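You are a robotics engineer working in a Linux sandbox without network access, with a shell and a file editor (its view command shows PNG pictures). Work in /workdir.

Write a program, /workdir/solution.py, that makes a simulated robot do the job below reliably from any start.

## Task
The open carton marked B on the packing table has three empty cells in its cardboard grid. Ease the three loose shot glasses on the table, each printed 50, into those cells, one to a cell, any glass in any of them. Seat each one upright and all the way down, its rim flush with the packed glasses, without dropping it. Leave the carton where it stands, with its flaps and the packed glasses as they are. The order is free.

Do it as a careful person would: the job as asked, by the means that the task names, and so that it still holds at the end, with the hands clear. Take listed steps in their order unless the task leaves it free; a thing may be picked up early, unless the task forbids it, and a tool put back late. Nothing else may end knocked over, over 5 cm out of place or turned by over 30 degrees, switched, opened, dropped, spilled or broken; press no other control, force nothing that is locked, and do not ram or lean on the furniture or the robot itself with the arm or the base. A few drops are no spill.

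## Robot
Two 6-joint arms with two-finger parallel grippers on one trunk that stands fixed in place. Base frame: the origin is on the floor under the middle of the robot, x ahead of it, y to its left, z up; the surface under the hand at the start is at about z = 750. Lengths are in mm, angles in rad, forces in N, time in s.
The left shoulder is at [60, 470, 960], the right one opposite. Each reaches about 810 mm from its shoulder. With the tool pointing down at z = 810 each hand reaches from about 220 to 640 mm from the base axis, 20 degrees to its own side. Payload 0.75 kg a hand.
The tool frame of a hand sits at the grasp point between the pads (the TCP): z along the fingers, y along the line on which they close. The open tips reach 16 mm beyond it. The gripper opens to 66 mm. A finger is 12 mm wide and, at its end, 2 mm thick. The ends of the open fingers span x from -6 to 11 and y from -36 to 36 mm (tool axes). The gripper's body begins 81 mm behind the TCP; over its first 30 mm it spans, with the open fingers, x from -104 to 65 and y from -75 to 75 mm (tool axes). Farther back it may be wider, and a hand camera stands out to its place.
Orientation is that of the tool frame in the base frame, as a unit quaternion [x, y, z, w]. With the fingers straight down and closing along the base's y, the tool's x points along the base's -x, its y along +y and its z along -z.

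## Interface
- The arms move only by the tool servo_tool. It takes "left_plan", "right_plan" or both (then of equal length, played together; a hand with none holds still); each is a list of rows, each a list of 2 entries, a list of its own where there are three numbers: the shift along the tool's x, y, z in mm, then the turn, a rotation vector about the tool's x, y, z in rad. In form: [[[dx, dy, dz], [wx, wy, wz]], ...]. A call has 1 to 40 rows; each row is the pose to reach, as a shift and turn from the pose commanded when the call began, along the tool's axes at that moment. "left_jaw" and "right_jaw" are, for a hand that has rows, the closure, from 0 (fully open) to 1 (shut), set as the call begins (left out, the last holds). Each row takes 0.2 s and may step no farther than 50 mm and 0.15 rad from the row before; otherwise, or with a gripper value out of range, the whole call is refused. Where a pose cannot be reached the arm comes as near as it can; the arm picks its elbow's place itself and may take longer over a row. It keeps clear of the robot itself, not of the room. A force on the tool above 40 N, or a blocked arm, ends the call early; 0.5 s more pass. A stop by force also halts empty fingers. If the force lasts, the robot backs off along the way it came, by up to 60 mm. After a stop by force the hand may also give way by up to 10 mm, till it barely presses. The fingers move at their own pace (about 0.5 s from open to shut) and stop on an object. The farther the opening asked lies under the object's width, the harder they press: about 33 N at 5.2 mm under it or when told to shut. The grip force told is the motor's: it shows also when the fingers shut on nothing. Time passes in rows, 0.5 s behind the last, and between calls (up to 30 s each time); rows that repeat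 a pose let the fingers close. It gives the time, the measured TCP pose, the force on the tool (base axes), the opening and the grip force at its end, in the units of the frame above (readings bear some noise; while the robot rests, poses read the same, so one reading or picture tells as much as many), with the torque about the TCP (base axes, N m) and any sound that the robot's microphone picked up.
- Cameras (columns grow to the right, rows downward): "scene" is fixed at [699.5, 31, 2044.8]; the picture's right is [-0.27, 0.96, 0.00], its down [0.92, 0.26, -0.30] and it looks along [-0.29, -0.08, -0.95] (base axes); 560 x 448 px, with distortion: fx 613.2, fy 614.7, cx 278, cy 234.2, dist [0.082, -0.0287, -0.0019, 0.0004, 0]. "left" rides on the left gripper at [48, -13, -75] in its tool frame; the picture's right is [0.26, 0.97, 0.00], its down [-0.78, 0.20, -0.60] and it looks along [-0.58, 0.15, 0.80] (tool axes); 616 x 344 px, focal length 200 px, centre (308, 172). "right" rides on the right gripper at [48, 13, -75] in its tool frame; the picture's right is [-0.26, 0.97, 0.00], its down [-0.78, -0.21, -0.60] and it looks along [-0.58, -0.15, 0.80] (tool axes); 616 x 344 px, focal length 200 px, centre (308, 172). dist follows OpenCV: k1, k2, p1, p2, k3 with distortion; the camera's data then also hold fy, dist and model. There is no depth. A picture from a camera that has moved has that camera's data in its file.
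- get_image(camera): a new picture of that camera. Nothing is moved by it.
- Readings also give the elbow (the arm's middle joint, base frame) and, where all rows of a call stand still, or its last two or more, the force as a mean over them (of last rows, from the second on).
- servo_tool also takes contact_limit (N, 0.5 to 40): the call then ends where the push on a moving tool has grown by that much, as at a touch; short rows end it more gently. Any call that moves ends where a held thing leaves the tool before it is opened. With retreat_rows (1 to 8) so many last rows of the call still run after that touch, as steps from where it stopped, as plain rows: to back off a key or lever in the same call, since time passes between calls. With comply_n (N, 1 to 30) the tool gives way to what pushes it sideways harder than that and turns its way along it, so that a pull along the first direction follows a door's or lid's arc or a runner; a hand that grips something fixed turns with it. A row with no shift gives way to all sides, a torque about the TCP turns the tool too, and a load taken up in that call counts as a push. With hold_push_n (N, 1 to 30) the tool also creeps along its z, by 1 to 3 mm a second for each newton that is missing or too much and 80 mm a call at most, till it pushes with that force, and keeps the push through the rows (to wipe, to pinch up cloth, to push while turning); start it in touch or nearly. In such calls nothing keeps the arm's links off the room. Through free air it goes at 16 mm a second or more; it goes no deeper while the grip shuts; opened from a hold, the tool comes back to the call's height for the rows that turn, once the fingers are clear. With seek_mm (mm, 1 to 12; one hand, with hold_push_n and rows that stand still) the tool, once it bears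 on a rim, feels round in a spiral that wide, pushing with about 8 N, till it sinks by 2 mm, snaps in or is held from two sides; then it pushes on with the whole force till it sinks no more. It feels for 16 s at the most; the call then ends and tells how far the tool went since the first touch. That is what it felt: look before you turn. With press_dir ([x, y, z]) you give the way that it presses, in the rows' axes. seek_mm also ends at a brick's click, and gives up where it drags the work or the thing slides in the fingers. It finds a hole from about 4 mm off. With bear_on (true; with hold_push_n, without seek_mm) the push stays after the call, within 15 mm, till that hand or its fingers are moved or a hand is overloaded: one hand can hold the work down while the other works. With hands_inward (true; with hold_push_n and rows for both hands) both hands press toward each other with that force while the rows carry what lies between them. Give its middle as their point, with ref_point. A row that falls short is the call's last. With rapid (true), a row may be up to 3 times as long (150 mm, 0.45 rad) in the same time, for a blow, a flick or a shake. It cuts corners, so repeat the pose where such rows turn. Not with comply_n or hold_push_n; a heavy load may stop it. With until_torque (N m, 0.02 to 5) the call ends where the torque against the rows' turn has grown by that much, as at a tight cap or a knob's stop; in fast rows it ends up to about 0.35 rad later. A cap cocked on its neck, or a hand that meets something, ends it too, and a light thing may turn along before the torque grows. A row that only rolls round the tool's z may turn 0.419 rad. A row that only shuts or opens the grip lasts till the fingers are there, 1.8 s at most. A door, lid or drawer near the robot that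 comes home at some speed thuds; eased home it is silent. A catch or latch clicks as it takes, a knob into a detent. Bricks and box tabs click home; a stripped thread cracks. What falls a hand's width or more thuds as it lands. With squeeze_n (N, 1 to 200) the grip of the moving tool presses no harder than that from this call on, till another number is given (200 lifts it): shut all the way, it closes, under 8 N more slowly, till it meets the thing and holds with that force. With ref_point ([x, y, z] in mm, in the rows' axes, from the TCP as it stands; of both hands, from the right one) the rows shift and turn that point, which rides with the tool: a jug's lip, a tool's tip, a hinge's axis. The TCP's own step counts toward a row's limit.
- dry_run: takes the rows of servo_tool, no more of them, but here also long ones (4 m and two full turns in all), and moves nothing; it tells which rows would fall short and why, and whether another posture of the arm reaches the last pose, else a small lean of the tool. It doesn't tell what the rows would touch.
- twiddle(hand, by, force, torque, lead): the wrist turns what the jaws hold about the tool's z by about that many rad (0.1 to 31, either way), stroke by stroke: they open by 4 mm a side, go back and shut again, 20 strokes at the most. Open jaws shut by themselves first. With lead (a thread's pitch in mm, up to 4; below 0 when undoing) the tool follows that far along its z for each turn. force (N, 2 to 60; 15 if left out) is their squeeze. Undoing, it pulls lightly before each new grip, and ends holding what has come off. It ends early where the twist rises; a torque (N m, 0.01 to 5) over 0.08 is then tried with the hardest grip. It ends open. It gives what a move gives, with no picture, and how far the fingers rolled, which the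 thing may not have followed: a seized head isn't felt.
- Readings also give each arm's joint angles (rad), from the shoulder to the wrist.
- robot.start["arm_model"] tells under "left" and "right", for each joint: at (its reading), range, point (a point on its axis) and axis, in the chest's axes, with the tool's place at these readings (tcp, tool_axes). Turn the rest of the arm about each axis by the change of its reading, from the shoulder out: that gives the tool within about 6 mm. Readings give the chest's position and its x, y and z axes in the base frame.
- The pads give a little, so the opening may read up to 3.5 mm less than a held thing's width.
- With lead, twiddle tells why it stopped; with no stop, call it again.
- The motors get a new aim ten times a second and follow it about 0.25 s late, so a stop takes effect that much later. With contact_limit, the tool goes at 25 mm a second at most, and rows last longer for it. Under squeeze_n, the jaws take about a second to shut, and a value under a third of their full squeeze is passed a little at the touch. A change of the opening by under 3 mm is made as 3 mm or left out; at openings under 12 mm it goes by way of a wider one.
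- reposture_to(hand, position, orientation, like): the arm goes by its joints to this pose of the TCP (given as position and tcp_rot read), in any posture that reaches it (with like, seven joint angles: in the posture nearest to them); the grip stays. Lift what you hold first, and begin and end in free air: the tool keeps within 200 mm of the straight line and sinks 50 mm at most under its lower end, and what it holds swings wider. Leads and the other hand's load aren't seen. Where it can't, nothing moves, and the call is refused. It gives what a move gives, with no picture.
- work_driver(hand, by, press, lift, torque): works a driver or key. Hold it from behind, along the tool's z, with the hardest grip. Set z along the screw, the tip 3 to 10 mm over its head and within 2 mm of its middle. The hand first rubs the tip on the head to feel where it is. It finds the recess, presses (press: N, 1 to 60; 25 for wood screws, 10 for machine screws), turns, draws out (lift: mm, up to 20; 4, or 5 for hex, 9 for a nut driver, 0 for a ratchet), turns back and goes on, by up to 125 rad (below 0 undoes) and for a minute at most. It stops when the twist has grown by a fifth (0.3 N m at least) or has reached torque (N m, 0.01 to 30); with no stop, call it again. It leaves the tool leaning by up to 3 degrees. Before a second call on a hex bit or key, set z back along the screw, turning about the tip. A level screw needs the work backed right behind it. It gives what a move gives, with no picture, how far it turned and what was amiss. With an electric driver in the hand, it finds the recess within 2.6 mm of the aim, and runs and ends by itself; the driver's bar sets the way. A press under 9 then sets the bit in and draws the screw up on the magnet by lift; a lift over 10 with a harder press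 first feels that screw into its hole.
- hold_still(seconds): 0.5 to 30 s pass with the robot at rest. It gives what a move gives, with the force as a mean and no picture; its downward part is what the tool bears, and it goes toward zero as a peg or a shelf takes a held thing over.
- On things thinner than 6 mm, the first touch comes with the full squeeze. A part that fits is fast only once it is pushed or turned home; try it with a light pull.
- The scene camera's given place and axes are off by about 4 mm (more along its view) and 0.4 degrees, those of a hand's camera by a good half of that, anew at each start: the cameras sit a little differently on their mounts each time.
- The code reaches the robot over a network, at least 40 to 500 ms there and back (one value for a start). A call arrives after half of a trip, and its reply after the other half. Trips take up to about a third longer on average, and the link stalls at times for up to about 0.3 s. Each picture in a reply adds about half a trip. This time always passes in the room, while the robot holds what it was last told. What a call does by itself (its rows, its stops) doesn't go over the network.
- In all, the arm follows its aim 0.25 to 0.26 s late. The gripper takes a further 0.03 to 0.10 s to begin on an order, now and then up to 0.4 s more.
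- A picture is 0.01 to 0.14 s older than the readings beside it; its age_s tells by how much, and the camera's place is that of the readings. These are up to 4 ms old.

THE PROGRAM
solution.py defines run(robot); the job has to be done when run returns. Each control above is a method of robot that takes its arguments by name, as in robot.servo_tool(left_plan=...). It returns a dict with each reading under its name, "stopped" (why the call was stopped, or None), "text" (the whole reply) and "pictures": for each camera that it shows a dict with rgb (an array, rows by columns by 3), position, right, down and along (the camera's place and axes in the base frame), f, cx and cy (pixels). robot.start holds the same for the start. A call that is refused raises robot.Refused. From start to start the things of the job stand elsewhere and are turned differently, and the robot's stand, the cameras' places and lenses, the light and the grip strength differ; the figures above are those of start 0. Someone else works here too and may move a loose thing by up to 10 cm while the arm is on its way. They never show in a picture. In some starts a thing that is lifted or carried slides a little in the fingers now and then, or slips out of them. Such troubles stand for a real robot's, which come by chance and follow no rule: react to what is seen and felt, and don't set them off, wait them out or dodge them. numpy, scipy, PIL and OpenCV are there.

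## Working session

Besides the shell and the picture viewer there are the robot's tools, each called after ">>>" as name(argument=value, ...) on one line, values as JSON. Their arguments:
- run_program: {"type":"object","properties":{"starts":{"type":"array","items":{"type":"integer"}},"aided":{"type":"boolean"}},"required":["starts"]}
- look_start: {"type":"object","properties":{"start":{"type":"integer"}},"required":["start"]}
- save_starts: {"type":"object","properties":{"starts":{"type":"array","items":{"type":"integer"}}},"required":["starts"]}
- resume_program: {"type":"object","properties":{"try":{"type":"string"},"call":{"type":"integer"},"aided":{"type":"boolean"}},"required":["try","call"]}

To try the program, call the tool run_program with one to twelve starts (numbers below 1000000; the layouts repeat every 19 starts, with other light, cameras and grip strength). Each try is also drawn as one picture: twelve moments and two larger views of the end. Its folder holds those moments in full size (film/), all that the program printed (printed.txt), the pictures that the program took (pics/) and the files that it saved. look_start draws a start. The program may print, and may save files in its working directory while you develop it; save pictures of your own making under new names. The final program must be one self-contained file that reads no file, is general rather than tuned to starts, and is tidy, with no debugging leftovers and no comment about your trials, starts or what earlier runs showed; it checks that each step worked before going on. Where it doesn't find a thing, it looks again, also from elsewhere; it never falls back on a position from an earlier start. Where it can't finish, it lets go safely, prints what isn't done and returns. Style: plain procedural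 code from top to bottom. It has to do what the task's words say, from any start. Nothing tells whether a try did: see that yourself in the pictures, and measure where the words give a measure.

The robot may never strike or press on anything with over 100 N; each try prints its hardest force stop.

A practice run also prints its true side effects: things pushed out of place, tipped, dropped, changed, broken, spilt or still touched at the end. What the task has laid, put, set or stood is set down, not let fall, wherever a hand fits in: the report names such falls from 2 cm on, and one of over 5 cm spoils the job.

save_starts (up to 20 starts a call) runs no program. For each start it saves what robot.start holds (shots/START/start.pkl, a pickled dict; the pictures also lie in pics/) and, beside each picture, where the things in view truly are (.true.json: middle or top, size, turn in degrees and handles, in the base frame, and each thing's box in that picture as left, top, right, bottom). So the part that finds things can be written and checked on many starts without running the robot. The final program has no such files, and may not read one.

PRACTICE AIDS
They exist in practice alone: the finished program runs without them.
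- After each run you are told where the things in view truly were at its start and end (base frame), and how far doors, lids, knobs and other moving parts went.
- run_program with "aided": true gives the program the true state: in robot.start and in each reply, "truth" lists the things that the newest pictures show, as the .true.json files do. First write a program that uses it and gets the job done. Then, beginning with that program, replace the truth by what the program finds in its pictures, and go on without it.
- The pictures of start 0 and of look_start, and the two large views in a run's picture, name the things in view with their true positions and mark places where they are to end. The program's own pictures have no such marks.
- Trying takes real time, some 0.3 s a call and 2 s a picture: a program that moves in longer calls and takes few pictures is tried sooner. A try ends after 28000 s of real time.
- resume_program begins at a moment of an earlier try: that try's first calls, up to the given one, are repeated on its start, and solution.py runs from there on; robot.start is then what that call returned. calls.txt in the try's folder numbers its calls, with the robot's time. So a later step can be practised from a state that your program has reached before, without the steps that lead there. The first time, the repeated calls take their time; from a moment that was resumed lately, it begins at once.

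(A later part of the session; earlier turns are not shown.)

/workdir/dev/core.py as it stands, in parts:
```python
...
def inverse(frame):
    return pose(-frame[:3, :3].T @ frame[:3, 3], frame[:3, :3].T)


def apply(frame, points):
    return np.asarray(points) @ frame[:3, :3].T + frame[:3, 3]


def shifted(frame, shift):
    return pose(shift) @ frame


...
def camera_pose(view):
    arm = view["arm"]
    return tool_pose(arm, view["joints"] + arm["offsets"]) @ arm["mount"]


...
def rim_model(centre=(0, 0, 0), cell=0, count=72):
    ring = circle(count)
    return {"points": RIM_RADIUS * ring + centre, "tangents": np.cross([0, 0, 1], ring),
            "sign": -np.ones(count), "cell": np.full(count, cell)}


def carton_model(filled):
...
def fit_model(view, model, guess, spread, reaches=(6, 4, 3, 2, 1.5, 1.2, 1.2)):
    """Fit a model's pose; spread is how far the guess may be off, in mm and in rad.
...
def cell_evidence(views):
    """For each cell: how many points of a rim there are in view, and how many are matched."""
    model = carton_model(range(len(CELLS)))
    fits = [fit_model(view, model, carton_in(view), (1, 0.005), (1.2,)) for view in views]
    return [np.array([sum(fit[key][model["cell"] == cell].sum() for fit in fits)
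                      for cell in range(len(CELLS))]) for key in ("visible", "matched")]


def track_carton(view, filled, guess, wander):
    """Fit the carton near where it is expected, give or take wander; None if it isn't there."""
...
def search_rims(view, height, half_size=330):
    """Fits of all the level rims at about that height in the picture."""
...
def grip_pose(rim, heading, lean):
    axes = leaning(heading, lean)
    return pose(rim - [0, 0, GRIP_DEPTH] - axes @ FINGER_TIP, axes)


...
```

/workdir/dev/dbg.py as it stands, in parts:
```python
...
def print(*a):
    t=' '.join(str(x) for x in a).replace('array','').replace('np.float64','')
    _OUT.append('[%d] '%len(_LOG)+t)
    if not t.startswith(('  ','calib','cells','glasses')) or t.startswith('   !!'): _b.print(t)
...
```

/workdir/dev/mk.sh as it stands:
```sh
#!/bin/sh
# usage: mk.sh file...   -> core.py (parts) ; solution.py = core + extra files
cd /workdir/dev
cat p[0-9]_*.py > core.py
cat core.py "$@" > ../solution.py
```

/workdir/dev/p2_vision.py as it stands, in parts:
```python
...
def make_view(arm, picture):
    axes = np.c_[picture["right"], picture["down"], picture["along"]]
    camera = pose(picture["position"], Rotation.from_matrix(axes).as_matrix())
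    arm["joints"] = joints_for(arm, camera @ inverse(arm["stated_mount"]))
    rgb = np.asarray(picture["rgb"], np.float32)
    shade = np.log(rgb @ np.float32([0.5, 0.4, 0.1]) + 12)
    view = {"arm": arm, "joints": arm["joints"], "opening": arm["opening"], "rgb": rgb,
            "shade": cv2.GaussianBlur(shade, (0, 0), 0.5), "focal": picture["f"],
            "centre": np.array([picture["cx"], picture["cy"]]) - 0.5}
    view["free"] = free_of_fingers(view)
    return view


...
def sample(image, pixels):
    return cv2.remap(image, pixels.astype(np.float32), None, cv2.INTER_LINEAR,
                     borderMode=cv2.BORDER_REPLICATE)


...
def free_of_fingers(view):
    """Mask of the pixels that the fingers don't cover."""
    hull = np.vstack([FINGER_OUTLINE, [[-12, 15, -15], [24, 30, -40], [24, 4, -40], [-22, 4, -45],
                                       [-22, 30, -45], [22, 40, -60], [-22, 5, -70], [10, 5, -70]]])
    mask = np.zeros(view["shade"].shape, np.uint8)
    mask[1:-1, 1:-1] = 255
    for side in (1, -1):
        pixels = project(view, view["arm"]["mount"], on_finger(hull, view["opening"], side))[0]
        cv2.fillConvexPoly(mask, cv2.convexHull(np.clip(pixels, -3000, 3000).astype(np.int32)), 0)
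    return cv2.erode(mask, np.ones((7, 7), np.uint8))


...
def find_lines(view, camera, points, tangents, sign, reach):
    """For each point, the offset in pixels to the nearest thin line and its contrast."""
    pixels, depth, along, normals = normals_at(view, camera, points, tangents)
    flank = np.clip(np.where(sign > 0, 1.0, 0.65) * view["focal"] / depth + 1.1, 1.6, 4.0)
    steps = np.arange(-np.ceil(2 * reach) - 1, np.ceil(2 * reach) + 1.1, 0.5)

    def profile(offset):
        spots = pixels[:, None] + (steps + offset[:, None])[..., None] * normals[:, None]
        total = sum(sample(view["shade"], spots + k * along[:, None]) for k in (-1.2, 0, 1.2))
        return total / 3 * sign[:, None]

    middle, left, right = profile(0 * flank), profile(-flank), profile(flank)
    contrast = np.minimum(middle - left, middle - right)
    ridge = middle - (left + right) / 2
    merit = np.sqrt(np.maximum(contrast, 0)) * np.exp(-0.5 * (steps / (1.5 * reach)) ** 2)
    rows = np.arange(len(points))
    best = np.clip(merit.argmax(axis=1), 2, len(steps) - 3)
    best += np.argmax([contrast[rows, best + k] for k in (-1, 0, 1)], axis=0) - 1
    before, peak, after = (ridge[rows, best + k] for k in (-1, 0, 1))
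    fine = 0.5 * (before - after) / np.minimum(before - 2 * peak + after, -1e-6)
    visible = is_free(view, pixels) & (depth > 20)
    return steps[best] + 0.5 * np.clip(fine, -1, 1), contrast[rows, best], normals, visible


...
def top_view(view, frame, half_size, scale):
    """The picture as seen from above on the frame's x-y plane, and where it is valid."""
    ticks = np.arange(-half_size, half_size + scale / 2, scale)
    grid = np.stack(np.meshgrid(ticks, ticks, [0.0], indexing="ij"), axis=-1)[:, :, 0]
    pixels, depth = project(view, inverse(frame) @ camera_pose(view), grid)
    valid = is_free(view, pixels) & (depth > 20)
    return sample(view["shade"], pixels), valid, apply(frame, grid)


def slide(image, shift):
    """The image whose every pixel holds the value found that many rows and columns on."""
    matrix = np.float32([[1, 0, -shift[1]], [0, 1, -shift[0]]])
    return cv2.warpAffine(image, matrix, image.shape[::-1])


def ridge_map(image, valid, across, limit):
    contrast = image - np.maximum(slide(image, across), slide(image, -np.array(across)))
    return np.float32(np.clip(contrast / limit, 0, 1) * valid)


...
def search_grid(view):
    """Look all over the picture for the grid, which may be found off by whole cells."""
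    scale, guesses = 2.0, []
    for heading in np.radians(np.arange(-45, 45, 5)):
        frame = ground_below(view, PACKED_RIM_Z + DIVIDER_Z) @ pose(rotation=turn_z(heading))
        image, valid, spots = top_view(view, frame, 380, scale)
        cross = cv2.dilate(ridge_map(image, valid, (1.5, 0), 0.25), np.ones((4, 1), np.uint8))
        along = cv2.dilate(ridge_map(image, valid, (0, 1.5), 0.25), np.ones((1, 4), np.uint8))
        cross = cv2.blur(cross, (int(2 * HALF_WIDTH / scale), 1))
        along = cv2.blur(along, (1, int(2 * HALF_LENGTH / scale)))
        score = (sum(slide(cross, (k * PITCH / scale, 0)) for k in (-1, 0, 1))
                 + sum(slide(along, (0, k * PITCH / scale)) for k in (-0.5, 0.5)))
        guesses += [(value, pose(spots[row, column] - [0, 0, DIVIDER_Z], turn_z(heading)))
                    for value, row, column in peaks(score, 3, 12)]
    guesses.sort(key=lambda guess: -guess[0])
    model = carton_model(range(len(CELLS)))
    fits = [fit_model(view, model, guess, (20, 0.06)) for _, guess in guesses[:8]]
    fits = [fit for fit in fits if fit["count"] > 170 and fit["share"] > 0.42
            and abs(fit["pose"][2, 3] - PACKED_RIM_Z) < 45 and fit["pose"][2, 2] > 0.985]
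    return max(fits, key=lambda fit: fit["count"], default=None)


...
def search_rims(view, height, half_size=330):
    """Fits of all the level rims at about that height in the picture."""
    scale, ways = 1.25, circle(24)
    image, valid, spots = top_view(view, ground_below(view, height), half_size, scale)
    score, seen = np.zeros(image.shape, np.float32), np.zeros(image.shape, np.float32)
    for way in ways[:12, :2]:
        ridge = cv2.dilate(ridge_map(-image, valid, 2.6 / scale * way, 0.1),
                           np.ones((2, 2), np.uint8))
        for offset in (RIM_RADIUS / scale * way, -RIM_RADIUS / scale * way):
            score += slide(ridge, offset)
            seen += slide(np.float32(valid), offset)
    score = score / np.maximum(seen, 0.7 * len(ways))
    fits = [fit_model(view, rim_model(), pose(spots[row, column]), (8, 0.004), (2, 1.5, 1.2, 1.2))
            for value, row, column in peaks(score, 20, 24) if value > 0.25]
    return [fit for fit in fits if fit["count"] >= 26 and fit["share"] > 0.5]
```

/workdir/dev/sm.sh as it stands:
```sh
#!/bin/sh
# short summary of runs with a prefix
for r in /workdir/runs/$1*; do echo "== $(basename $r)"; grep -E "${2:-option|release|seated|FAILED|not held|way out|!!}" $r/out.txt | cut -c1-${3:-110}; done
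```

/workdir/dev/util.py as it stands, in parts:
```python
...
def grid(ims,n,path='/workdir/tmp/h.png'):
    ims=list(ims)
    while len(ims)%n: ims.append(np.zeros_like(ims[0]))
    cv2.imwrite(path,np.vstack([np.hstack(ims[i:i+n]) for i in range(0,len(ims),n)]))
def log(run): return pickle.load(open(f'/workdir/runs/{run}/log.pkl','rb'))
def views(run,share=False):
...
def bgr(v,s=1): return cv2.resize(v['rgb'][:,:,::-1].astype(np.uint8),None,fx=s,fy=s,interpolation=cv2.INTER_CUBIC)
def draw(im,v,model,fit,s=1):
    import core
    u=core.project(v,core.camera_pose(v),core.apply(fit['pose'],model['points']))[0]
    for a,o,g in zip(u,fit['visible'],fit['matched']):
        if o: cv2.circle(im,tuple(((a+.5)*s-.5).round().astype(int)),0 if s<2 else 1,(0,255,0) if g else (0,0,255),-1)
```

>>> run_program(starts=[7,0,6,12,8,2], aided=true)

```text
start 7: the program ran to its end; ended at 237 s after 132 calls; force stops 0; side effects: none; picture: runs/010_start7/film.png
truly, at the start (base frame, mm): glass middle [351.0, 208.0, 781.0], turned 87.0 degrees; carton B top [380.0, 0.0, 753.0], turned 180.0 degrees; glass middle [359.0, -335.0, 781.0], turned 174.0 degrees; glass middle [463.0, 264.0, 781.0], turned -1.0 degrees; carton b wide flap middle [380.0, -133.0, 829.0], turned to 170.0 degrees (shut 0.0, open 170.0); carton b near dust flap middle [258.0, 0.0, 834.0], turned to 125.0 degrees (shut 0.0, open 125.0); glass middle [352.0, -55.0, 784.0], turned -173.0 degrees; glass middle [297.0, -55.0, 784.0], turned -18.0 degrees; divider middle [380.0, 0.0, 781.0], turned 180.0 degrees; glass middle [297.0, 0.0, 784.0], turned -144.0 degrees; carton b far dust flap middle [498.0, 0.0, 836.0], turned to 112.0 degrees (shut 0.0, open 125.0); carton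 middle [380.0, 0.0, 784.0], turned 180.0 degrees; glass middle [407.0, 0.0, 784.0], turned -118.0 degrees; glass middle [462.0, -55.0, 784.0], turned -33.0 degrees; carton b narrow flap middle [380.0, 116.0, 826.0], turned to 170.0 degrees (shut 0.0, open 170.0); glass middle [353.0, 55.0, 784.0], turned 37.0 degrees
truly, at the end (base frame, mm): glass middle [351.0, 208.0, 781.0], turned 87.0 degrees; carton B top [380.0, 0.0, 753.0], turned 180.0 degrees; glass middle [409.0, -55.0, 784.0], turned -151.0 degrees; glass middle [353.0, -2.0, 784.0], turned -25.0 degrees; carton b wide flap middle [380.0, -133.0, 829.0], turned to 170.0 degrees (shut 0.0, open 170.0); carton b far dust flap middle [498.0, 0.0, 836.0], turned to 112.0 degrees (shut 0.0, open 125.0); divider middle [380.0, -1.0, 781.0], turned -180.0 degrees; glass middle [352.0, -55.0, 784.0], turned -173.0 degrees; glass middle [407.0, 0.0, 784.0], turned -118.0 degrees; glass middle [462.0, -55.0, 784.0], turned -33.0 degrees; carton middle [380.0, 0.0, 784.0], turned 180.0 degrees; glass middle [462.0, 0.0, 784.0], turned 96.0 degrees; carton b near dust flap middle [258.0, 0.0, 834.0], turned to 125.0 degrees (shut 0.0, open 125.0); glass middle [297.0, -55.0, 784.0], turned -18.0 degrees; glass middle [297.0, 0.0, 784.0], turned -144.0 degrees; glass middle [353.0, 55.0, 784.0], turned 37.0 degrees
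truly, parts that move: carton b wide flap turns from 0 (shut) to 170 (open) degrees: 170 at the start, 170 to 170 on the way, 170 at the end; carton b near dust flap turns from 0 (shut) to 125 (open) degrees: 125 at the start, 125 to 125 on the way, 125 at the end; carton b far dust flap turns from 0 (shut) to 125 (open) degrees: 112 at the start, 112 to 112 on the way, 112 at the end; carton b narrow flap turns from 0 (shut) to 170 (open) degrees: 170 at the start, 170 to 170 on the way, 170 at the end; parcel scale tare button slides from 0 (shut) to 2 (open) mm: -0 at the start, -0 to -0 on the way, -0 at the end
FAILED

start 0: the program ran to its end; ended at 254 s after 137 calls; force stops 0; side effects: none; picture: runs/010_start0/film.png
truly, at the start (base frame, mm): glass middle [375.0, 83.0, 781.0], turned 93.0 degrees; carton B top [370.0, -69.0, 753.0], turned 180.0 degrees; glass middle [383.0, -296.0, 781.0], turned -90.0 degrees; glass middle [499.0, 237.0, 781.0], turned 87.0 degrees; carton b wide flap middle [370.0, -202.0, 829.0], turned to 170.0 degrees (shut 0.0, open 170.0); carton b near dust flap middle [248.0, -69.0, 834.0], turned to 125.0 degrees (shut 0.0, open 125.0); glass middle [342.0, -124.0, 784.0], turned -173.0 degrees; glass middle [287.0, -124.0, 784.0], turned -18.0 degrees; divider middle [370.0, -69.0, 781.0], turned 180.0 degrees; carton b far dust flap middle [488.0, -69.0, 836.0], turned to 112.0 degrees (shut 0.0, open 125.0); carton b narrow flap middle [370.0, 47.0, 826.0], turned to 170.0 degrees (shut 0.0, open 170.0); glass middle [287.0, -69.0, 784.0], turned -144.0 degrees; glass middle [397.0, -69.0, 784.0], turned -118.0 degrees; carton middle [370.0, -69.0, 784.0], turned 180.0 degrees; glass middle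 [452.0, -124.0, 784.0], turned -33.0 degrees; glass middle [342.0, -14.0, 784.0], turned 37.0 degrees
truly, at the end (base frame, mm): glass middle [375.0, 83.0, 781.0], turned 93.0 degrees; carton B top [370.0, -69.0, 753.0], turned 180.0 degrees; glass middle [396.0, -126.0, 784.0], turned -103.0 degrees; glass middle [342.0, -69.0, 784.0], turned 65.0 degrees; carton b narrow flap middle [370.0, 47.0, 826.0], turned to 170.0 degrees (shut 0.0, open 170.0); glass middle [343.0, -14.0, 784.0], turned 37.0 degrees; glass middle [288.0, -14.0, 784.0], turned 120.0 degrees; glass middle [453.0, -14.0, 784.0], turned 33.0 degrees; divider middle [370.0, -69.0, 781.0], turned 180.0 degrees; carton b near dust flap middle [248.0, -69.0, 834.0], turned to 125.0 degrees (shut 0.0, open 125.0); carton b far dust flap middle [488.0, -69.0, 836.0], turned to 112.0 degrees (shut 0.0, open 125.0); glass middle [398.0, -69.0, 784.0], turned -118.0 degrees; carton middle [370.0, -69.0, 784.0], turned 180.0 degrees; glass middle [288.0, -69.0, 784.0], turned -144.0 degrees; glass middle [453.0, -69.0, 784.0], turned 96.0 degrees; parcel scale tare button middle [494.0, 315.0, 769.0], slid to -0.0 (shut 0.0, open 2.0)
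truly, parts that move: carton b wide flap turns from 0 (shut) to 170 (open) degrees: 170 at the start, 170 to 170 on the way, 170 at the end; carton b near dust flap turns from 0 (shut) to 125 (open) degrees: 125 at the start, 125 to 125 on the way, 125 at the end; carton b far dust flap turns from 0 (shut) to 125 (open) degrees: 112 at the start, 112 to 112 on the way, 112 at the end; carton b narrow flap turns from 0 (shut) to 170 (open) degrees: 170 at the start, 170 to 170 on the way, 170 at the end; parcel scale tare button slides from 0 (shut) to 2 (open) mm: -0 at the start, -0 to -0 on the way, -0 at the end; label printer print button slides from 0 (shut) to 2 (open) mm: -0 at the start, -0 to -0 on the way, -0 at the end
FAILED

start 6: the program ran to its end; ended at 286 s after 142 calls; force stops 0; side effects: none; picture: runs/010_start6/film.png
truly, at the start (base frame, mm): glass middle [237.0, 214.0, 781.0], turned 177.0 degrees; carton B top [320.0, -50.0, 753.0], turned -180.0 degrees; glass middle [264.0, -249.0, 781.0], turned 91.0 degrees; glass middle [332.0, 130.0, 781.0], turned -93.0 degrees; carton b wide flap middle [320.0, -183.0, 829.0], turned to 170.0 degrees (shut 0.0, open 170.0); carton b narrow flap middle [320.0, 66.0, 826.0], turned to 170.0 degrees (shut 0.0, open 170.0); carton b far dust flap middle [438.0, -50.0, 836.0], turned to 112.0 degrees (shut 0.0, open 125.0); carton b near dust flap middle [198.0, -50.0, 834.0], turned to 125.0 degrees (shut 0.0, open 125.0); glass middle [292.0, -105.0, 784.0], turned -173.0 degrees; divider middle [320.0, -50.0, 781.0], turned 180.0 degrees; glass middle [402.0, -105.0, 784.0], turned -33.0 degrees; glass middle [237.0, -105.0, 784.0], turned -18.0 degrees; glass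 middle [347.0, -50.0, 784.0], turned -118.0 degrees; carton middle [320.0, -50.0, 784.0], turned -180.0 degrees; glass middle [402.0, -50.0, 784.0], turned 96.0 degrees; glass middle [237.0, -50.0, 784.0], turned -144.0 degrees
truly, at the end (base frame, mm): glass middle [348.0, 4.0, 784.0], turned 173.0 degrees; carton B top [320.0, -50.0, 753.0], turned 180.0 degrees; glass middle [292.0, -50.0, 784.0], turned 48.0 degrees; glass middle [332.0, 130.0, 781.0], turned -93.0 degrees; carton b narrow flap middle [320.0, 66.0, 826.0], turned to 170.0 degrees (shut 0.0, open 170.0); glass middle [292.0, 5.0, 784.0], turned 37.0 degrees; glass middle [237.0, 5.0, 784.0], turned 120.0 degrees; glass middle [402.0, 5.0, 784.0], turned 33.0 degrees; carton b near dust flap middle [198.0, -50.0, 834.0], turned to 125.0 degrees (shut 0.0, open 125.0); divider middle [320.0, -50.0, 781.0], turned 180.0 degrees; glass middle [347.0, -50.0, 784.0], turned -118.0 degrees; carton middle [320.0, -50.0, 784.0], turned 180.0 degrees; carton b far dust flap middle [438.0, -50.0, 836.0], turned to 112.0 degrees (shut 0.0, open 125.0); glass middle [237.0, -50.0, 784.0], turned -144.0 degrees; carton b wide flap middle [320.0, -183.0, 829.0], turned to 170.0 degrees (shut 0.0, open 170.0); glass middle [402.0, -50.0, 784.0], turned 96.0 degrees
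truly, parts that move: carton b wide flap turns from 0 (shut) to 170 (open) degrees: 170 at the start, 170 to 170 on the way, 170 at the end; carton b narrow flap turns from 0 (shut) to 170 (open) degrees: 170 at the start, 170 to 170 on the way, 170 at the end; carton b far dust flap turns from 0 (shut) to 125 (open) degrees: 112 at the start, 112 to 112 on the way, 112 at the end; carton b near dust flap turns from 0 (shut) to 125 (open) degrees: 125 at the start, 125 to 125 on the way, 125 at the end; parcel scale tare button slides from 0 (shut) to 2 (open) mm: -0 at the start, -0 to -0 on the way, -0 at the end; label printer power button slides from 0 (shut) to 2 (open) mm: -0 at the start, -0 to -0 on the way, -0 at the end; label printer print button slides from 0 (shut) to 2 (open) mm: -0 at the start, -0 to -0 on the way, -0 at the end
FAILED

start 12: the program ran to its end; ended at 253 s after 133 calls; force stops 0; side effects: none; picture: runs/010_start12/film.png
truly, at the start (base frame, mm): glass middle [328.0, 83.0, 781.0], turned -92.0 degrees; carton B top [320.0, -128.0, 753.0], turned -180.0 degrees; glass middle [315.0, -413.0, 781.0], turned -180.0 degrees; glass middle [328.0, 257.0, 781.0], turned 175.0 degrees; carton b narrow flap middle [320.0, -12.0, 826.0], turned to 170.0 degrees (shut 0.0, open 170.0); carton b wide flap middle [320.0, -261.0, 829.0], turned to 170.0 degrees (shut 0.0, open 170.0); carton b near dust flap middle [198.0, -128.0, 834.0], turned to 125.0 degrees (shut 0.0, open 125.0); glass middle [292.0, -73.0, 784.0], turned 37.0 degrees; glass middle [237.0, -73.0, 784.0], turned 120.0 degrees; carton b far dust flap middle [438.0, -128.0, 836.0], turned to 112.0 degrees (shut 0.0, open 125.0); glass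 middle [402.0, -183.0, 784.0], turned -33.0 degrees; glass middle [402.0, -73.0, 784.0], turned 33.0 degrees; polishing swab middle [700.0, -473.0, 836.0], turned 180.0 degrees; divider middle [320.0, -128.0, 781.0], turned 180.0 degrees; glass middle [237.0, -128.0, 784.0], turned -144.0 degrees; glass middle [347.0, -128.0, 784.0], turned -118.0 degrees
truly, at the end (base frame, mm): glass middle [292.0, -130.0, 784.0], turned -109.0 degrees; carton B top [320.0, -128.0, 753.0], turned 180.0 degrees; glass middle [347.0, -183.0, 784.0], turned -136.0 degrees; glass middle [328.0, 257.0, 781.0], turned 175.0 degrees; carton b near dust flap middle [198.0, -128.0, 834.0], turned to 125.0 degrees (shut 0.0, open 125.0); divider middle [320.0, -129.0, 781.0], turned -180.0 degrees; glass middle [292.0, -183.0, 784.0], turned -173.0 degrees; carton b wide flap middle [320.0, -261.0, 829.0], turned to 170.0 degrees (shut 0.0, open 170.0); glass middle [237.0, -128.0, 784.0], turned -144.0 degrees; glass middle [237.0, -183.0, 784.0], turned -18.0 degrees; carton middle [320.0, -128.0, 784.0], turned 180.0 degrees; glass middle [347.0, -128.0, 784.0], turned -118.0 degrees; glass middle [292.0, -73.0, 784.0], turned 37.0 degrees; carton b narrow flap middle [320.0, -12.0, 826.0], turned to 170.0 degrees (shut 0.0, open 170.0); glass middle [237.0, -73.0, 784.0], turned 120.0 degrees; carton b far dust flap middle [438.0, -128.0, 836.0], turned to 112.0 degrees (shut 0.0, open 125.0)
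truly, parts that move: carton b narrow flap turns from 0 (shut) to 170 (open) degrees: 170 at the start, 170 to 170 on the way, 170 at the end; carton b wide flap turns from 0 (shut) to 170 (open) degrees: 170 at the start, 170 to 170 on the way, 170 at the end; carton b near dust flap turns from 0 (shut) to 125 (open) degrees: 125 at the start, 125 to 125 on the way, 125 at the end; carton b far dust flap turns from 0 (shut) to 125 (open) degrees: 112 at the start, 112 to 112 on the way, 112 at the end; parcel scale tare button slides from 0 (shut) to 2 (open) mm: -0 at the start, -0 to -0 on the way, -0 at the end
FAILED

start 8: the program ran to its end; ended at 236 s after 131 calls; force stops 0; side effects: none; picture: runs/010_start8/film.png
truly, at the start (base frame, mm): glass middle [358.0, 164.0, 781.0], turned 88.0 degrees; carton B top [355.0, 0.0, 753.0], turned 180.0 degrees; glass middle [304.0, -358.0, 781.0], turned 97.0 degrees; glass middle [390.0, 265.0, 781.0], turned 180.0 degrees; carton b wide flap middle [355.0, -133.0, 829.0], turned to 170.0 degrees (shut 0.0, open 170.0); carton b far dust flap middle [473.0, 0.0, 836.0], turned to 112.0 degrees (shut 0.0, open 125.0); glass middle [437.0, -55.0, 784.0], turned -33.0 degrees; glass middle [327.0, -55.0, 784.0], turned -173.0 degrees; glass middle [272.0, -55.0, 784.0], turned -18.0 degrees; divider middle [355.0, 0.0, 781.0], turned 180.0 degrees; glass middle [382.0, 0.0, 784.0], turned -118.0 degrees; glass middle [437.0, 0.0, 784.0], turned 96.0 degrees; carton middle [355.0, 0.0, 784.0], turned 180.0 degrees; carton b narrow flap middle [355.0, 116.0, 826.0], turned to 170.0 degrees (shut 0.0, open 170.0); carton b near dust flap middle [233.0, 0.0, 834.0], turned to 125.0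 degrees (shut 0.0, open 125.0); glass middle [272.0, 0.0, 784.0], turned -144.0 degrees
truly, at the end (base frame, mm): glass middle [358.0, 164.0, 781.0], turned 88.0 degrees; carton B top [355.0, 0.0, 753.0], turned 180.0 degrees; glass middle [382.0, -57.0, 784.0], turned 131.0 degrees; glass middle [381.0, 56.0, 784.0], turned 155.0 degrees; carton b narrow flap middle [355.0, 116.0, 826.0], turned to 170.0 degrees (shut 0.0, open 170.0); glass middle [326.0, 54.0, 784.0], turned 35.0 degrees; glass middle [273.0, 55.0, 784.0], turned 120.0 degrees; glass middle [438.0, 55.0, 784.0], turned 33.0 degrees; divider middle [354.0, 0.0, 781.0], turned -180.0 degrees; carton b near dust flap middle [233.0, 0.0, 834.0], turned to 125.0 degrees (shut 0.0, open 125.0); carton b far dust flap middle [474.0, 0.0, 836.0], turned to 112.0 degrees (shut 0.0, open 125.0); glass middle [383.0, 0.0, 784.0], turned -118.0 degrees; carton middle [355.0, 0.0, 784.0], turned 180.0 degrees; glass middle [273.0, 0.0, 784.0], turned -144.0 degrees; glass middle [438.0, 0.0, 784.0], turned 96.0 degrees; glass middle [328.0, -55.0, 784.0], turned -173.0 degrees
truly, parts that move: carton b wide flap turns from 0 (shut) to 170 (open) degrees: 170 at the start, 170 to 170 on the way, 170 at the end; carton b far dust flap turns from 0 (shut) to 125 (open) degrees: 112 at the start, 112 to 112 on the way, 112 at the end; carton b narrow flap turns from 0 (shut) to 170 (open) degrees: 170 at the start, 170 to 170 on the way, 170 at the end; carton b near dust flap turns from 0 (shut) to 125 (open) degrees: 125 at the start, 125 to 125 on the way, 125 at the end; parcel scale tare button slides from 0 (shut) to 2 (open) mm: -0 at the start, -0 to -0 on the way, -0 at the end
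FAILED

start 2: the program ran to its end; ended at 308 s after 182 calls; force stops 0; side effects: none; picture: runs/010_start2/film.png
truly, at the start (base frame, mm): glass middle [302.0, 346.0, 781.0], turned 90.0 degrees; carton B top [370.0, 17.0, 753.0], turned 180.0 degrees; glass middle [349.0, -283.0, 781.0], turned 7.0 degrees; glass middle [433.0, 199.0, 781.0], turned -1.0 degrees; carton b wide flap middle [370.0, -116.0, 829.0], turned to 170.0 degrees (shut 0.0, open 170.0); carton b near dust flap middle [248.0, 17.0, 834.0], turned to 125.0 degrees (shut 0.0, open 125.0); glass middle [342.0, -38.0, 784.0], turned -173.0 degrees; glass middle [287.0, -38.0, 784.0], turned -18.0 degrees; divider middle [370.0, 17.0, 781.0], turned 180.0 degrees; carton b far dust flap middle [488.0, 17.0, 836.0], turned to 112.0 degrees (shut 0.0, open 125.0); glass middle [398.0, 17.0, 784.0], turned -118.0 degrees; carton middle [370.0, 17.0, 784.0], turned 180.0 degrees; glass middle [288.0, 17.0, 784.0], turned -144.0 degrees; glass middle [452.0, -38.0, 784.0], turned -33.0 degrees; glass middle [453.0, 17.0, 784.0], turned 96.0 degrees; glass middle [343.0, 72.0, 784.0], turned 37.0 degrees
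truly, at the end (base frame, mm): glass middle [398.0, 73.0, 784.0], turned 59.0 degrees; carton B top [370.0, 17.0, 753.0], turned 180.0 degrees; glass middle [398.0, -39.0, 784.0], turned 32.0 degrees; glass middle [344.0, 15.0, 784.0], turned 25.0 degrees; carton b narrow flap middle [370.0, 133.0, 826.0], turned to 170.0 degrees (shut 0.0, open 170.0); carton b wide flap middle [370.0, -116.0, 829.0], turned to 170.0 degrees (shut 0.0, open 170.0); glass middle [288.0, 72.0, 784.0], turned 120.0 degrees; glass middle [343.0, 72.0, 784.0], turned 37.0 degrees; glass middle [288.0, -38.0, 784.0], turned -18.0 degrees; carton b near dust flap middle [248.0, 17.0, 834.0], turned to 125.0 degrees (shut 0.0, open 125.0); glass middle [343.0, -38.0, 784.0], turned -173.0 degrees; glass middle [453.0, 72.0, 784.0], turned 33.0 degrees; glass middle [288.0, 17.0, 784.0], turned -144.0 degrees
truly, parts that move: carton b wide flap turns from 0 (shut) to 170 (open) degrees: 170 at the start, 170 to 170 on the way, 170 at the end; carton b near dust flap turns from 0 (shut) to 125 (open) degrees: 125 at the start, 125 to 125 on the way, 125 at the end; carton b far dust flap turns from 0 (shut) to 125 (open) degrees: 112 at the start, 112 to 112 on the way, 112 at the end; carton b narrow flap turns from 0 (shut) to 170 (open) degrees: 170 at the start, 170 to 170 on the way, 170 at the end; parcel scale tare button slides from 0 (shut) to 2 (open) mm: -0 at the start, -0 to -0 on the way, -0 at the end; label printer power button slides from 0 (shut) to 2 (open) mm: -0 at the start, -0 to -0 on the way, -0 at the end; label printer print button slides from 0 (shut) to 2 (open) mm: -0 at the start, -0 to -0 on the way, -0 at the end
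```

```bash
cd /workdir/dev && ./sm.sh 010 "option|release|seated|FAILED|not held|way out|!!" 78
```

```text
== 010_start0
[41]   option right [ 377. -299.  813.] 6 [ 0. 67. 58.] [9.  1.5]
[72]   release at [0.9 2.2] for 2.0
[82]   seated 47 0.65 [-2.16 -1.6   2.16] [42, 45, 47, 43, 30, 13, 14, 11, 17,
[84]   option left [505. 242. 815.] 4 [ 18. -27. -49.] [77.9  1.9]
[117]   release at [3.5 1. ] for 4.0
[128]   seated 57 0.79 [-0.26  0.61  0.59] [57, 57, 56, 54, 16, 18, 17, 13, 9,
[131]   option left [382.  89. 818.] 8 [ 33. -89. -90.] [ 5.5 -0.1]
[134] FAILED
== 010_start12
[41]   option right [ 315. -410.  812.] 6 [ 0. 13. 57.] [41.1  1.2]
[75]   release at [3.2 0.5] for 2.5
[85]   seated 28 0.39 [-0.11  0.22  0.39] [28, 26, 26, 24, 22, 18, 20, 22, 20,
[87]   option right [330.  79. 812.] 4 [18. 67. 47.] [9.7 2.4]
[121]   not held True 49.4
[121]   release at [3.7 2.1] for 4.0
[130] FAILED
== 010_start2
[40]   option left [429. 192. 812.] 4 [  0. -82. -53.] [10.3  3.1]
[52]   way out [2.   3.46 0.  ]
[78]   release at [3.6 1.4] for 4.0
[89]   seated 54 0.75 [ 1.25 -1.18  0.63] [54, 53, 53, 53, 44, 23, 26, 29, 28,
[91]   option left [300. 341. 811.] 8 [  0. -28. -60.] [63.8  1.4]
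[123]   release at [1.8 1.7] for 2.5
[133]   seated 42 0.58 [0.16 1.22 1.06] [40, 42, 38, 30, 29, 20, 21, 22, 26, 2
[135]   option right [ 349. -288.  811.] 6 [ 3. 32. 57.] [49.8  1.2]
[169]   release at [2.6 0.7] for 2.5
[180]   seated 49 0.68 [-0.43 -0.85  0.84] [49, 48, 46, 44, 36, 24, 21, 20, 23
== 010_start6
[40]   option left [245. 223. 813.] 8 [  3. -53. -57.] [62.4  1.1]
[71]   release at [2.5 0.5] for 2.0
[82]   seated 46 0.64 [ 0.5  -0.34  1.58] [44, 46, 44, 41, 32, 20, 19, 24, 26,
[84]   option right [ 265. -250.  812.] 4 [18. 89. 46.] [10.4  2.8]
[97]   way out [ -5.18 -19.32   0.  ]
[125]   release at [6.4 0.7] for 5.5
[135]   seated 60 0.83 [-0.88  0.06  0.44] [60, 56, 56, 54, 15, 15, 17, 17, 16
[137]   option left [342. 139. 809.] 6 [ 27. -62. -47.] [9.1 1. ]
[139] FAILED
== 010_start7
[40]   option left [453. 254. 817.] 4 [  6. -29. -54.] [41.4  2. ]
[73]   release at [1.8 2.2] for 2.0
[84]   seated 64 0.89 [ 1.16 -1.94  0.41] [64, 64, 63, 62, 53, 35, 32, 30, 25,
[86]   option right [ 359. -338.  813.] 6 [ 0. 24. 59.] [58.3  1.3]
[119]   release at [3.4 0.4] for 3.5
[129] FAILED
== 010_start8
[40]   option right [ 298. -359.  814.] 6 [ 0. 25. 58.] [59.9  1.6]
[69]   release at [3.3 2.4] for 2.5
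[80]   seated 34 0.47 [-0.79 -1.35  1.41] [34, 32, 33, 29, 25, 25, 25, 24, 22,
[82]   option left [382. 259. 812.] 8 [  0. -33. -59.] [32.9  1.5]
[113]   release at [0.5 2. ] for 2.5
[124]   seated 56 0.78 [-1.2   0.95  0.25] [56, 56, 55, 51, 38, 32, 28, 20, 17
[126]   option left [349. 159. 813.] 4 [ 18. -89. -47.] [9.6 2.8]
[128] FAILED
```

```bash
cd /workdir/dev && for s in 0 6 8 7 12; do tail -3 ../runs/010_start$s/out.txt | cut -c1-200; done; python3 - <<'EOF'
from util import *
from core import *
ims=[]
for s in (0,6,8):
    v=[v for v in views(f'010_start{s}') if v['stack'][1]=='come_over'][-1]
    im=bgr(v)
    for f in search_rims(v,v['arm']['table_z']+62): print(s,f['pose'][:3,3],f['count'],round(f['share'],2)); draw(im,v,rim_model(),f)
    ims.append(im)
for s in (7,12):
    v=[v for v in views(f'010_start{s}') if v['stack'][1]=='seat_glass'][-1]
    im=bgr(v); m=carton_model([0,1,2,3,5,7,9,10,11]); f=fit_model(v,m,v['arm']['carton'],(10,.05)); draw(im,v,m,f); print(s,f['count'],f['share'],[(int(f['matched'][k].sum()),int(f['visible'][k].sum())) for k in (m['cell']<0,m['cell']>=0)])
    ims.append(im)
v=[v for v in views(f'010_start12') if v['stack'][1]=='measure'][-1]; ims.append(bgr(v))
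grid(ims,3)
EOF
```

```text
[131]   option left [382.  89. 818.] 8 [ 33. -89. -90.] [ 5.5 -0.1]
[134]   over [382.43  88.73 818.29] sees []
[134] FAILED
[137]   option left [342. 139. 809.] 6 [ 27. -62. -47.] [9.1 1. ]
[139]   over [342.12 139.19 809.42] sees []
[139] FAILED
[126]   option left [349. 159. 813.] 4 [ 18. -89. -47.] [9.6 2.8]
[128]   over [349.25 158.71 813.45] sees []
[128] FAILED
[124]    creep [0.87 0.58 7.2 ]
[125]    creep [ 0.34  0.8  13.17]
[129] FAILED
[125]    creep [0.06 0.44 7.98]
[126]    creep [-0.42 -2.67 11.02]
[130] FAILED
0 [ 462.99 -121.95  815.77] 37 0.51
6 [341.59 139.43 812.63] 43 0.6
8 [349.32 159.17 813.23] 44 0.61
8 [427.8   -9.16 813.87] 37 0.51
8 [370.24  50.69 815.14] 37 0.51
8 [259.39 -64.82 813.82] 26 0.52
8 [315.28 -66.48 813.  ] 39 0.54
8 [370.24 -64.61 814.67] 37 0.51
7 199 0.4975 [(94, 185), (105, 215)]
12 226 0.47578947368421054 [(103, 223), (123, 252)]
```

View /workdir/tmp/h.png

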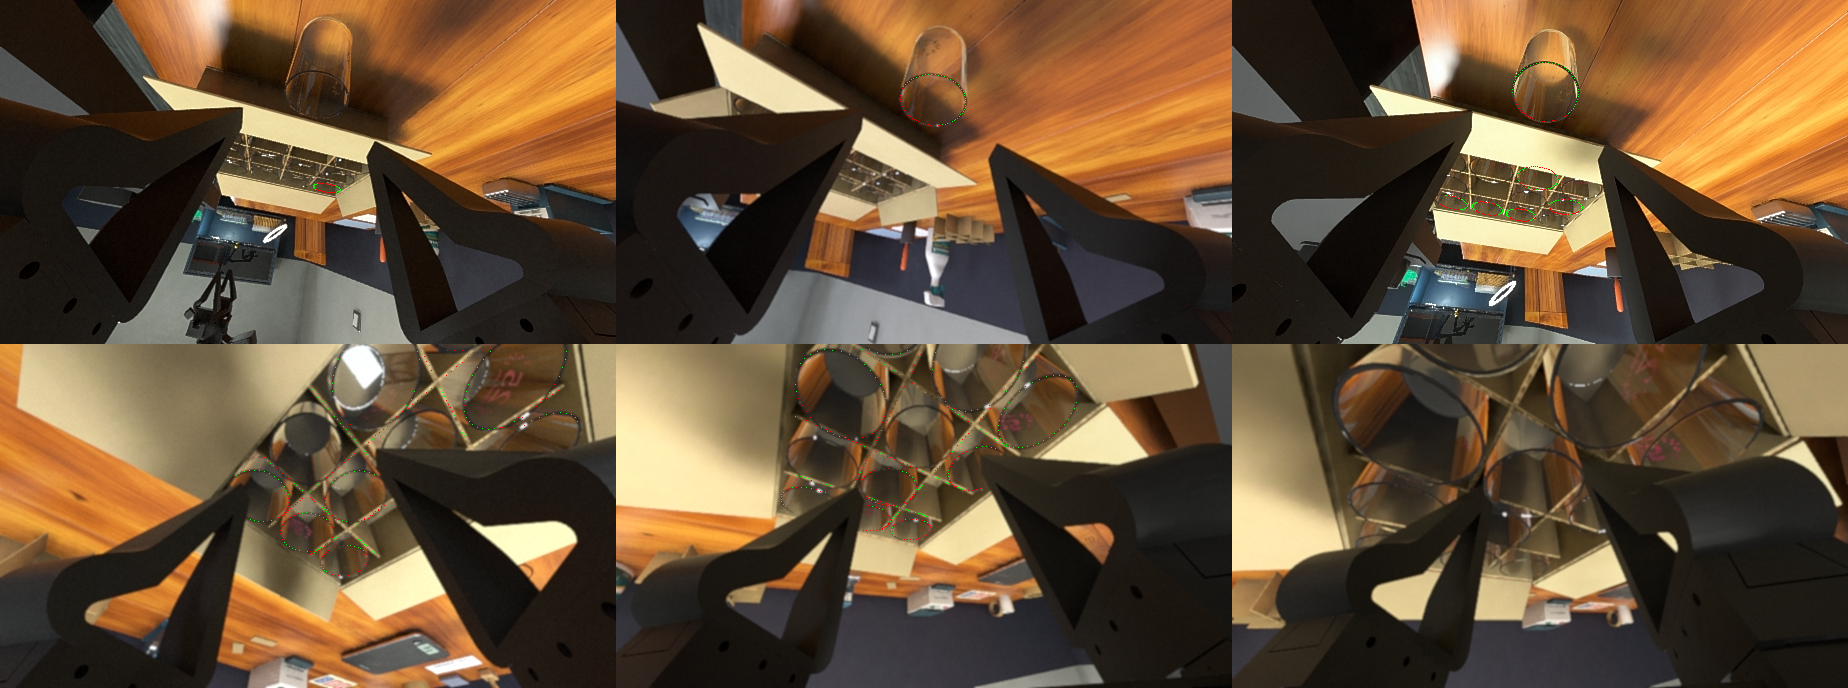

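```bash
cd /workdir/dev && python3 - <<'EOF'
from util import *
from core import *
ims=[]
for s,key,box in ((0,'come_over',(270,40)),(6,'come_over',(270,45)),(8,'come_over',(265,40)),(12,'seat_glass',(255,40))):
    v=[v for v in views(f'010_start{s}') if v['stack'][1]==key][-1]
    x,y=box; c=v['rgb'][y:y+100,x:x+100]
    g=(np.clip(c/255,0,1)**0.5*255).astype(np.uint8)[:,:,::-1]
    b=cv2.GaussianBlur(c,(0,0),0.7)
    ch=np.log((b[...,0]+12)/(b[...,2]+12)); ch=np.clip(ch/1.2*255,0,255).astype(np.uint8)
    ims.append(cv2.resize(np.vstack([g,cv2.cvtColor(ch,8)]),None,fx=3.5,fy=3.5,interpolation=cv2.INTER_CUBIC))
grid(ims,4)
EOF
```

```text
(no output)
```

View /workdir/tmp/h.png

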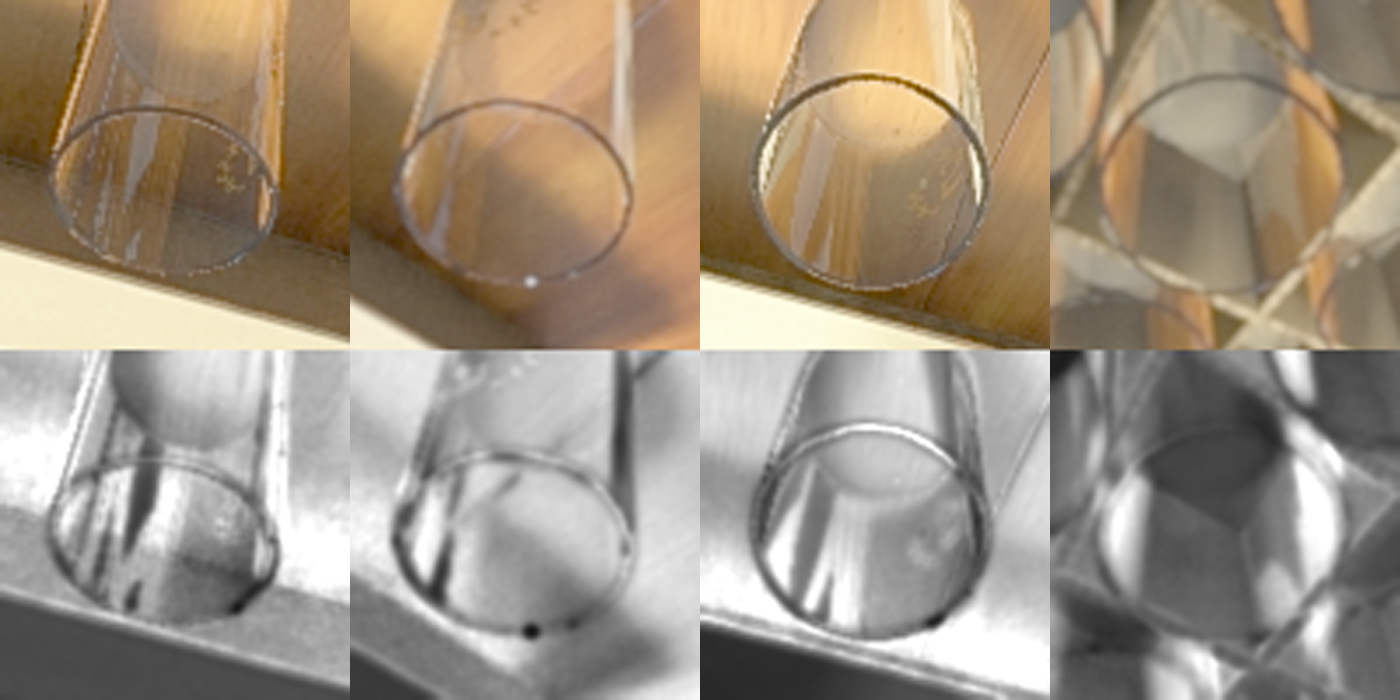

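```bash
cd /workdir/dev && cat > an6.py <<'EOF'
from util import *
import core,json,glob,os,sys
from core import *
def loose(s):
    th=json.load(open(f'../shots/{s%19}/pics/000_scene.true.json'))['things']
    return [np.array(t['centre'][:2]) for t in th if t['name']=='glass' and t['centre'][2]<782]
runs=[os.path.basename(r) for r in sorted(glob.glob('../runs/009*')+glob.glob('../runs/010*'))]
V=[]
for r in runs:
    s=int(r.split('start')[1]); vs=views(r)
    last={v['arm']['name']:v['arm'] for v in vs if v['stack'][1]=='come_over'}
    for v in vs:
        if v['stack'][1] in('tour','come_over') and v['arm']['name'] in last:
            v['arm']=last[v['arm']['name']]; v['s']=s; V.append(v)
print(len(V))
for k in map(float,sys.argv[1:]):
    T=[];F=[];H=[]
    for v in V:
        rgb=v['rgb']
        v['shade']=cv2.GaussianBlur(np.log(rgb@np.float32([.5,.4,.1])+12)+k*cv2.GaussianBlur(np.log(rgb[...,0]+12)-np.log(rgb[...,2]+12),(0,0),0.6),(0,0),0.5)
        h=v['arm']['table_z']+62; best=0
        for f in search_rims(v,h):
            p=f['pose'][:3,3]
            o=np.abs(apply(inverse(v['arm']['carton']),p)[:2])-[109,81.5]
            if o.max()<15 or abs(p[2]-h)>12: continue
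            ok=min(np.linalg.norm(p[:2]-g) for g in loose(v['s']))<22
            (T if ok else F).append((f['share'],f['count'],p[2]-h))
            if ok and v['stack'][1]=='come_over' and np.linalg.norm(p-camera_pose(v)[:3,3])<190: best=max(best,f['share'])
        if v['stack'][1]=='come_over': H.append(best)
    T=np.array(T); print(k,'true',len(T),np.percentile(T[:,0],[5,10,25,50]),'dz',T[:,2].mean().round(1),T[:,2].std().round(1),'false',len(F),np.round(sorted([f[0] for f in F])[-8:],2),'hover',np.round(sorted(H)[:7],2))
EOF
python3 an6.py 0 0.5 & python3 an6.py 0.25 0.8; wait
```

```text
168
0.25 true 118 [0.62 0.67 0.83 0.99] dz 0.2 1.6 false 2 [0.51 0.55] hover [0.   0.6  0.67 0.83 0.88 0.97 0.99]
0.8 true 109 [0.57 0.63 0.78 0.96] dz 0.1 1.5 false 2 [0.51 0.55] hover [0.57 0.71 0.85 0.85 0.94 0.97 0.99]
168
0.0 true 119 [0.62 0.65 0.81 0.99] dz 0.1 1.5 false 4 [0.51 0.51 0.55 0.57] hover [0.   0.6  0.61 0.76 0.88 0.97 0.99]
0.5 true 117 [0.61 0.66 0.81 0.97] dz 0.2 1.5 false 3 [0.51 0.51 0.51] hover [0.51 0.61 0.68 0.83 0.89 0.97 0.99]
```

```bash
cd /workdir/dev && python3 - <<'EOF'
s=open('p2_vision.py').read()
s=s.replace('''    shade = np.log(rgb @ np.float32([0.5, 0.4, 0.1]) + 12)
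    view = {"arm": arm, "joints": arm["joints"], "opening": arm["opening"], "rgb": rgb,
            "shade": cv2.GaussianBlur(shade, (0, 0), 0.5), "focal": picture["f"],
            "centre": np.array([picture["cx"], picture["cy"]]) - 0.5}
''','''    # A rim is darker than what is lit, and greyer than what lies in shadow.
    shade = np.log(rgb @ np.float32([0.5, 0.4, 0.1]) + 12)
    warmth = cv2.GaussianBlur(np.log((rgb[..., 0] + 12) / (rgb[..., 2] + 12)), (0, 0), 0.6)
    view = {"arm": arm, "joints": arm["joints"], "opening": arm["opening"], "rgb": rgb,
            "shades": cv2.GaussianBlur(np.dstack([shade, shade + KW * warmth]), (0, 0), 0.5),
            "focal": picture["f"], "centre": np.array([picture["cx"], picture["cy"]]) - 0.5}
''')
s=s.replace('np.zeros(view["shade"].shape, np.uint8)','np.zeros(view["rgb"].shape[:2], np.uint8)')
s=s.replace('''        total = sum(sample(view["shade"], spots + k * along[:, None]) for k in (-1.2, 0, 1.2))
        return total / 3 * sign[:, None]
''','''        total = sum(sample(view["shades"], spots + k * along[:, None]) for k in (-1.2, 0, 1.2))
        return np.where(sign[:, None, None] > 0, total[..., :1], -total) / 3
''')
s=s.replace('''    contrast = np.minimum(middle - left, middle - right)
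    ridge = middle - (left + right) / 2
    merit = np.sqrt(np.maximum(contrast, 0))''','''    contrasts = np.minimum(middle - left, middle - right)
    contrast = contrasts.max(axis=2)
    ridge = middle - (left + right) / 2
    merit = np.sqrt(np.maximum(contrast, 0))''')
s=s.replace('''    before, peak, after = (ridge[rows, best + k] for k in (-1, 0, 1))''','''    channel = contrasts[rows, best].argmax(axis=1)
    before, peak, after = (ridge[rows, best + k, channel] for k in (-1, 0, 1))''')
s=s.replace('return sample(view["shade"], pixels), valid','return sample(view["shades"], pixels), valid')
s=s.replace('return cv2.warpAffine(image, matrix, image.shape[::-1])','return cv2.warpAffine(image, matrix, image.shape[1::-1])')
s=s.replace('''    return np.float32(np.clip(contrast / limit, 0, 1) * valid)''','''    return np.float32(np.clip(np.atleast_3d(contrast).max(axis=2) / limit, 0, 1) * valid)''')
s=s.replace('''        image, valid, spots = top_view(view, frame, 380, scale)
''','''        shades, valid, spots = top_view(view, frame, 380, scale)
        image = shades[..., 0].copy()
''')
s=s.replace("score, seen = np.zeros(image.shape, np.float32), np.zeros(image.shape, np.float32)","score, seen = np.zeros(valid.shape, np.float32), np.zeros(valid.shape, np.float32)")
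s=s.replace('if fit["count"] >= 26 and fit["share"] > 0.5]','if fit["count"] >= 26 and fit["share"] > 0.45]')
s="KW=0.9\n"+s
open('p2_vision.py','w').write(s)
s=open('an6.py').read()
a=s.index("        v['shade']="); b=s.index("        h=v['arm']")
s=s[:a]+"""        sh=np.log(rgb@np.float32([.5,.4,.1])+12); w=cv2.GaussianBlur(np.log(rgb[...,0]+12)-np.log(rgb[...,2]+12),(0,0),0.6)
        v['shades']=cv2.GaussianBlur(np.dstack([sh,sh+k*w]),(0,0),0.5)
"""+s[b:]
open('an6.py','w').write(s)
EOF
./mk.sh dbg.py; python3 an6.py 0.6 1.5 & python3 an6.py 0.9 2.5; wait
```

```text
168
0.6 true 123 [0.63 0.67 0.86 1.  ] dz 0.1 1.6 false 12 [0.5  0.51 0.51 0.52 0.54 0.56 0.58 0.62] hover [0.5  0.64 0.75 0.9  0.93 0.97 0.99]
1.5 true 127 [0.63 0.74 0.9  1.  ] dz 0.1 1.4 false 16 [0.5  0.5  0.51 0.55 0.56 0.57 0.62 0.72] hover [0.65 0.92 0.93 0.94 0.96 0.99 1.  ]
168
0.9 true 124 [0.63 0.72 0.86 1.  ] dz 0.1 1.5 false 16 [0.54 0.55 0.57 0.58 0.58 0.6  0.65 0.72] hover [0.6  0.72 0.85 0.92 0.96 0.99 1.  ]
2.5 true 127 [0.63 0.72 0.86 0.99] dz 0.1 1.4 false 25 [0.53 0.53 0.54 0.57 0.58 0.58 0.7  0.8 ] hover [0.72 0.9  0.93 0.96 0.97 0.97 0.99]
```

```bash
cd /workdir/dev && sed -i '1d' p2_vision.py && sed -i 's/shade + KW \* warmth/shade + 1.5 * warmth/' p2_vision.py && ./mk.sh dbg.py && cat > an7.py <<'EOF'
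from util import *
import core,json,glob,os,sys
from core import *
runs=[os.path.basename(r) for r in sorted(glob.glob('../runs/009*')+glob.glob('../runs/010*'))]
G=[];B=[];E=[];Fi=[];Hd=[];NH=[]
filled=[0,1,2,3,5,7,9,10,11]
for r in runs:
    vs=views(r)
    last={v['arm']['name']:v['arm'] for v in vs[::-1] if v['stack'][1]=='come_over'}
    sg=[]
    for v in vs:
        if v['stack'][1] in('measure','seat_glass'):
            m=carton_model(filled); f=fit_model(v,m,v['arm']['carton'],(10,.05)); G.append((f['share'],f['count']))
            for d in ([15,0,0],[0,20,0],[27,27,0]):
                g=fit_model(v,m,shifted(v['arm']['carton'],d),(10,.05))
                if np.abs(g['pose'][:3,3]-f['pose'][:3,3]).max()>4: B.append((g['share'],g['count']))
        if v['stack'][1] in ('measure','carry'):
            g=grip_pose(np.zeros(3),0,0)
        if v['stack'][1]=='tour' and v['arm']['name'] in last:
            v['arm']=last[v['arm']['name']]
            f=track_carton(v,range(12),v['arm']['carton'],0)
            if f: v['carton']=inverse(camera_pose(v))@f['pose']; sg.append(v)
    vis,mat=cell_evidence(sg); sh=mat/vis; print(r,len(sg),sh[[4,6,8]],sh[filled].min().round(2))
G=np.array(G);B=np.array(B); print(np.sort(G[:,0])[:8],np.sort(G[:,1])[:8],np.sort(B[:,0])[-8:],np.sort(B[:,1])[-8:])
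EOF
python3 an7.py
```

```text
009_start1 15 [0.09 0.08 0.12] 0.7
009_start3 14 [0.09 0.11 0.12] 0.7
009_start7 8 [0.18 0.11 0.18] 0.73
010_start0 15 [0.06 0.07 0.08] 0.66
010_start12 6 [0.07 0.11 0.07] 0.41
010_start2 14 [0.04 0.05 0.09] 0.67
010_start6 14 [0.05 0.07 0.1 ] 0.63
010_start7 12 [0.11 0.11 0.15] 0.65
010_start8 14 [0.07 0.07 0.1 ] 0.64
[0.2  0.41 0.42 0.45 0.47 0.48 0.51 0.51] [ 80. 130. 152. 158. 167. 171. 171. 172.] [0.32 0.33 0.33 0.33 0.34 0.34 0.35 0.35] [143. 146. 146. 147. 151. 151. 152. 165.]
```

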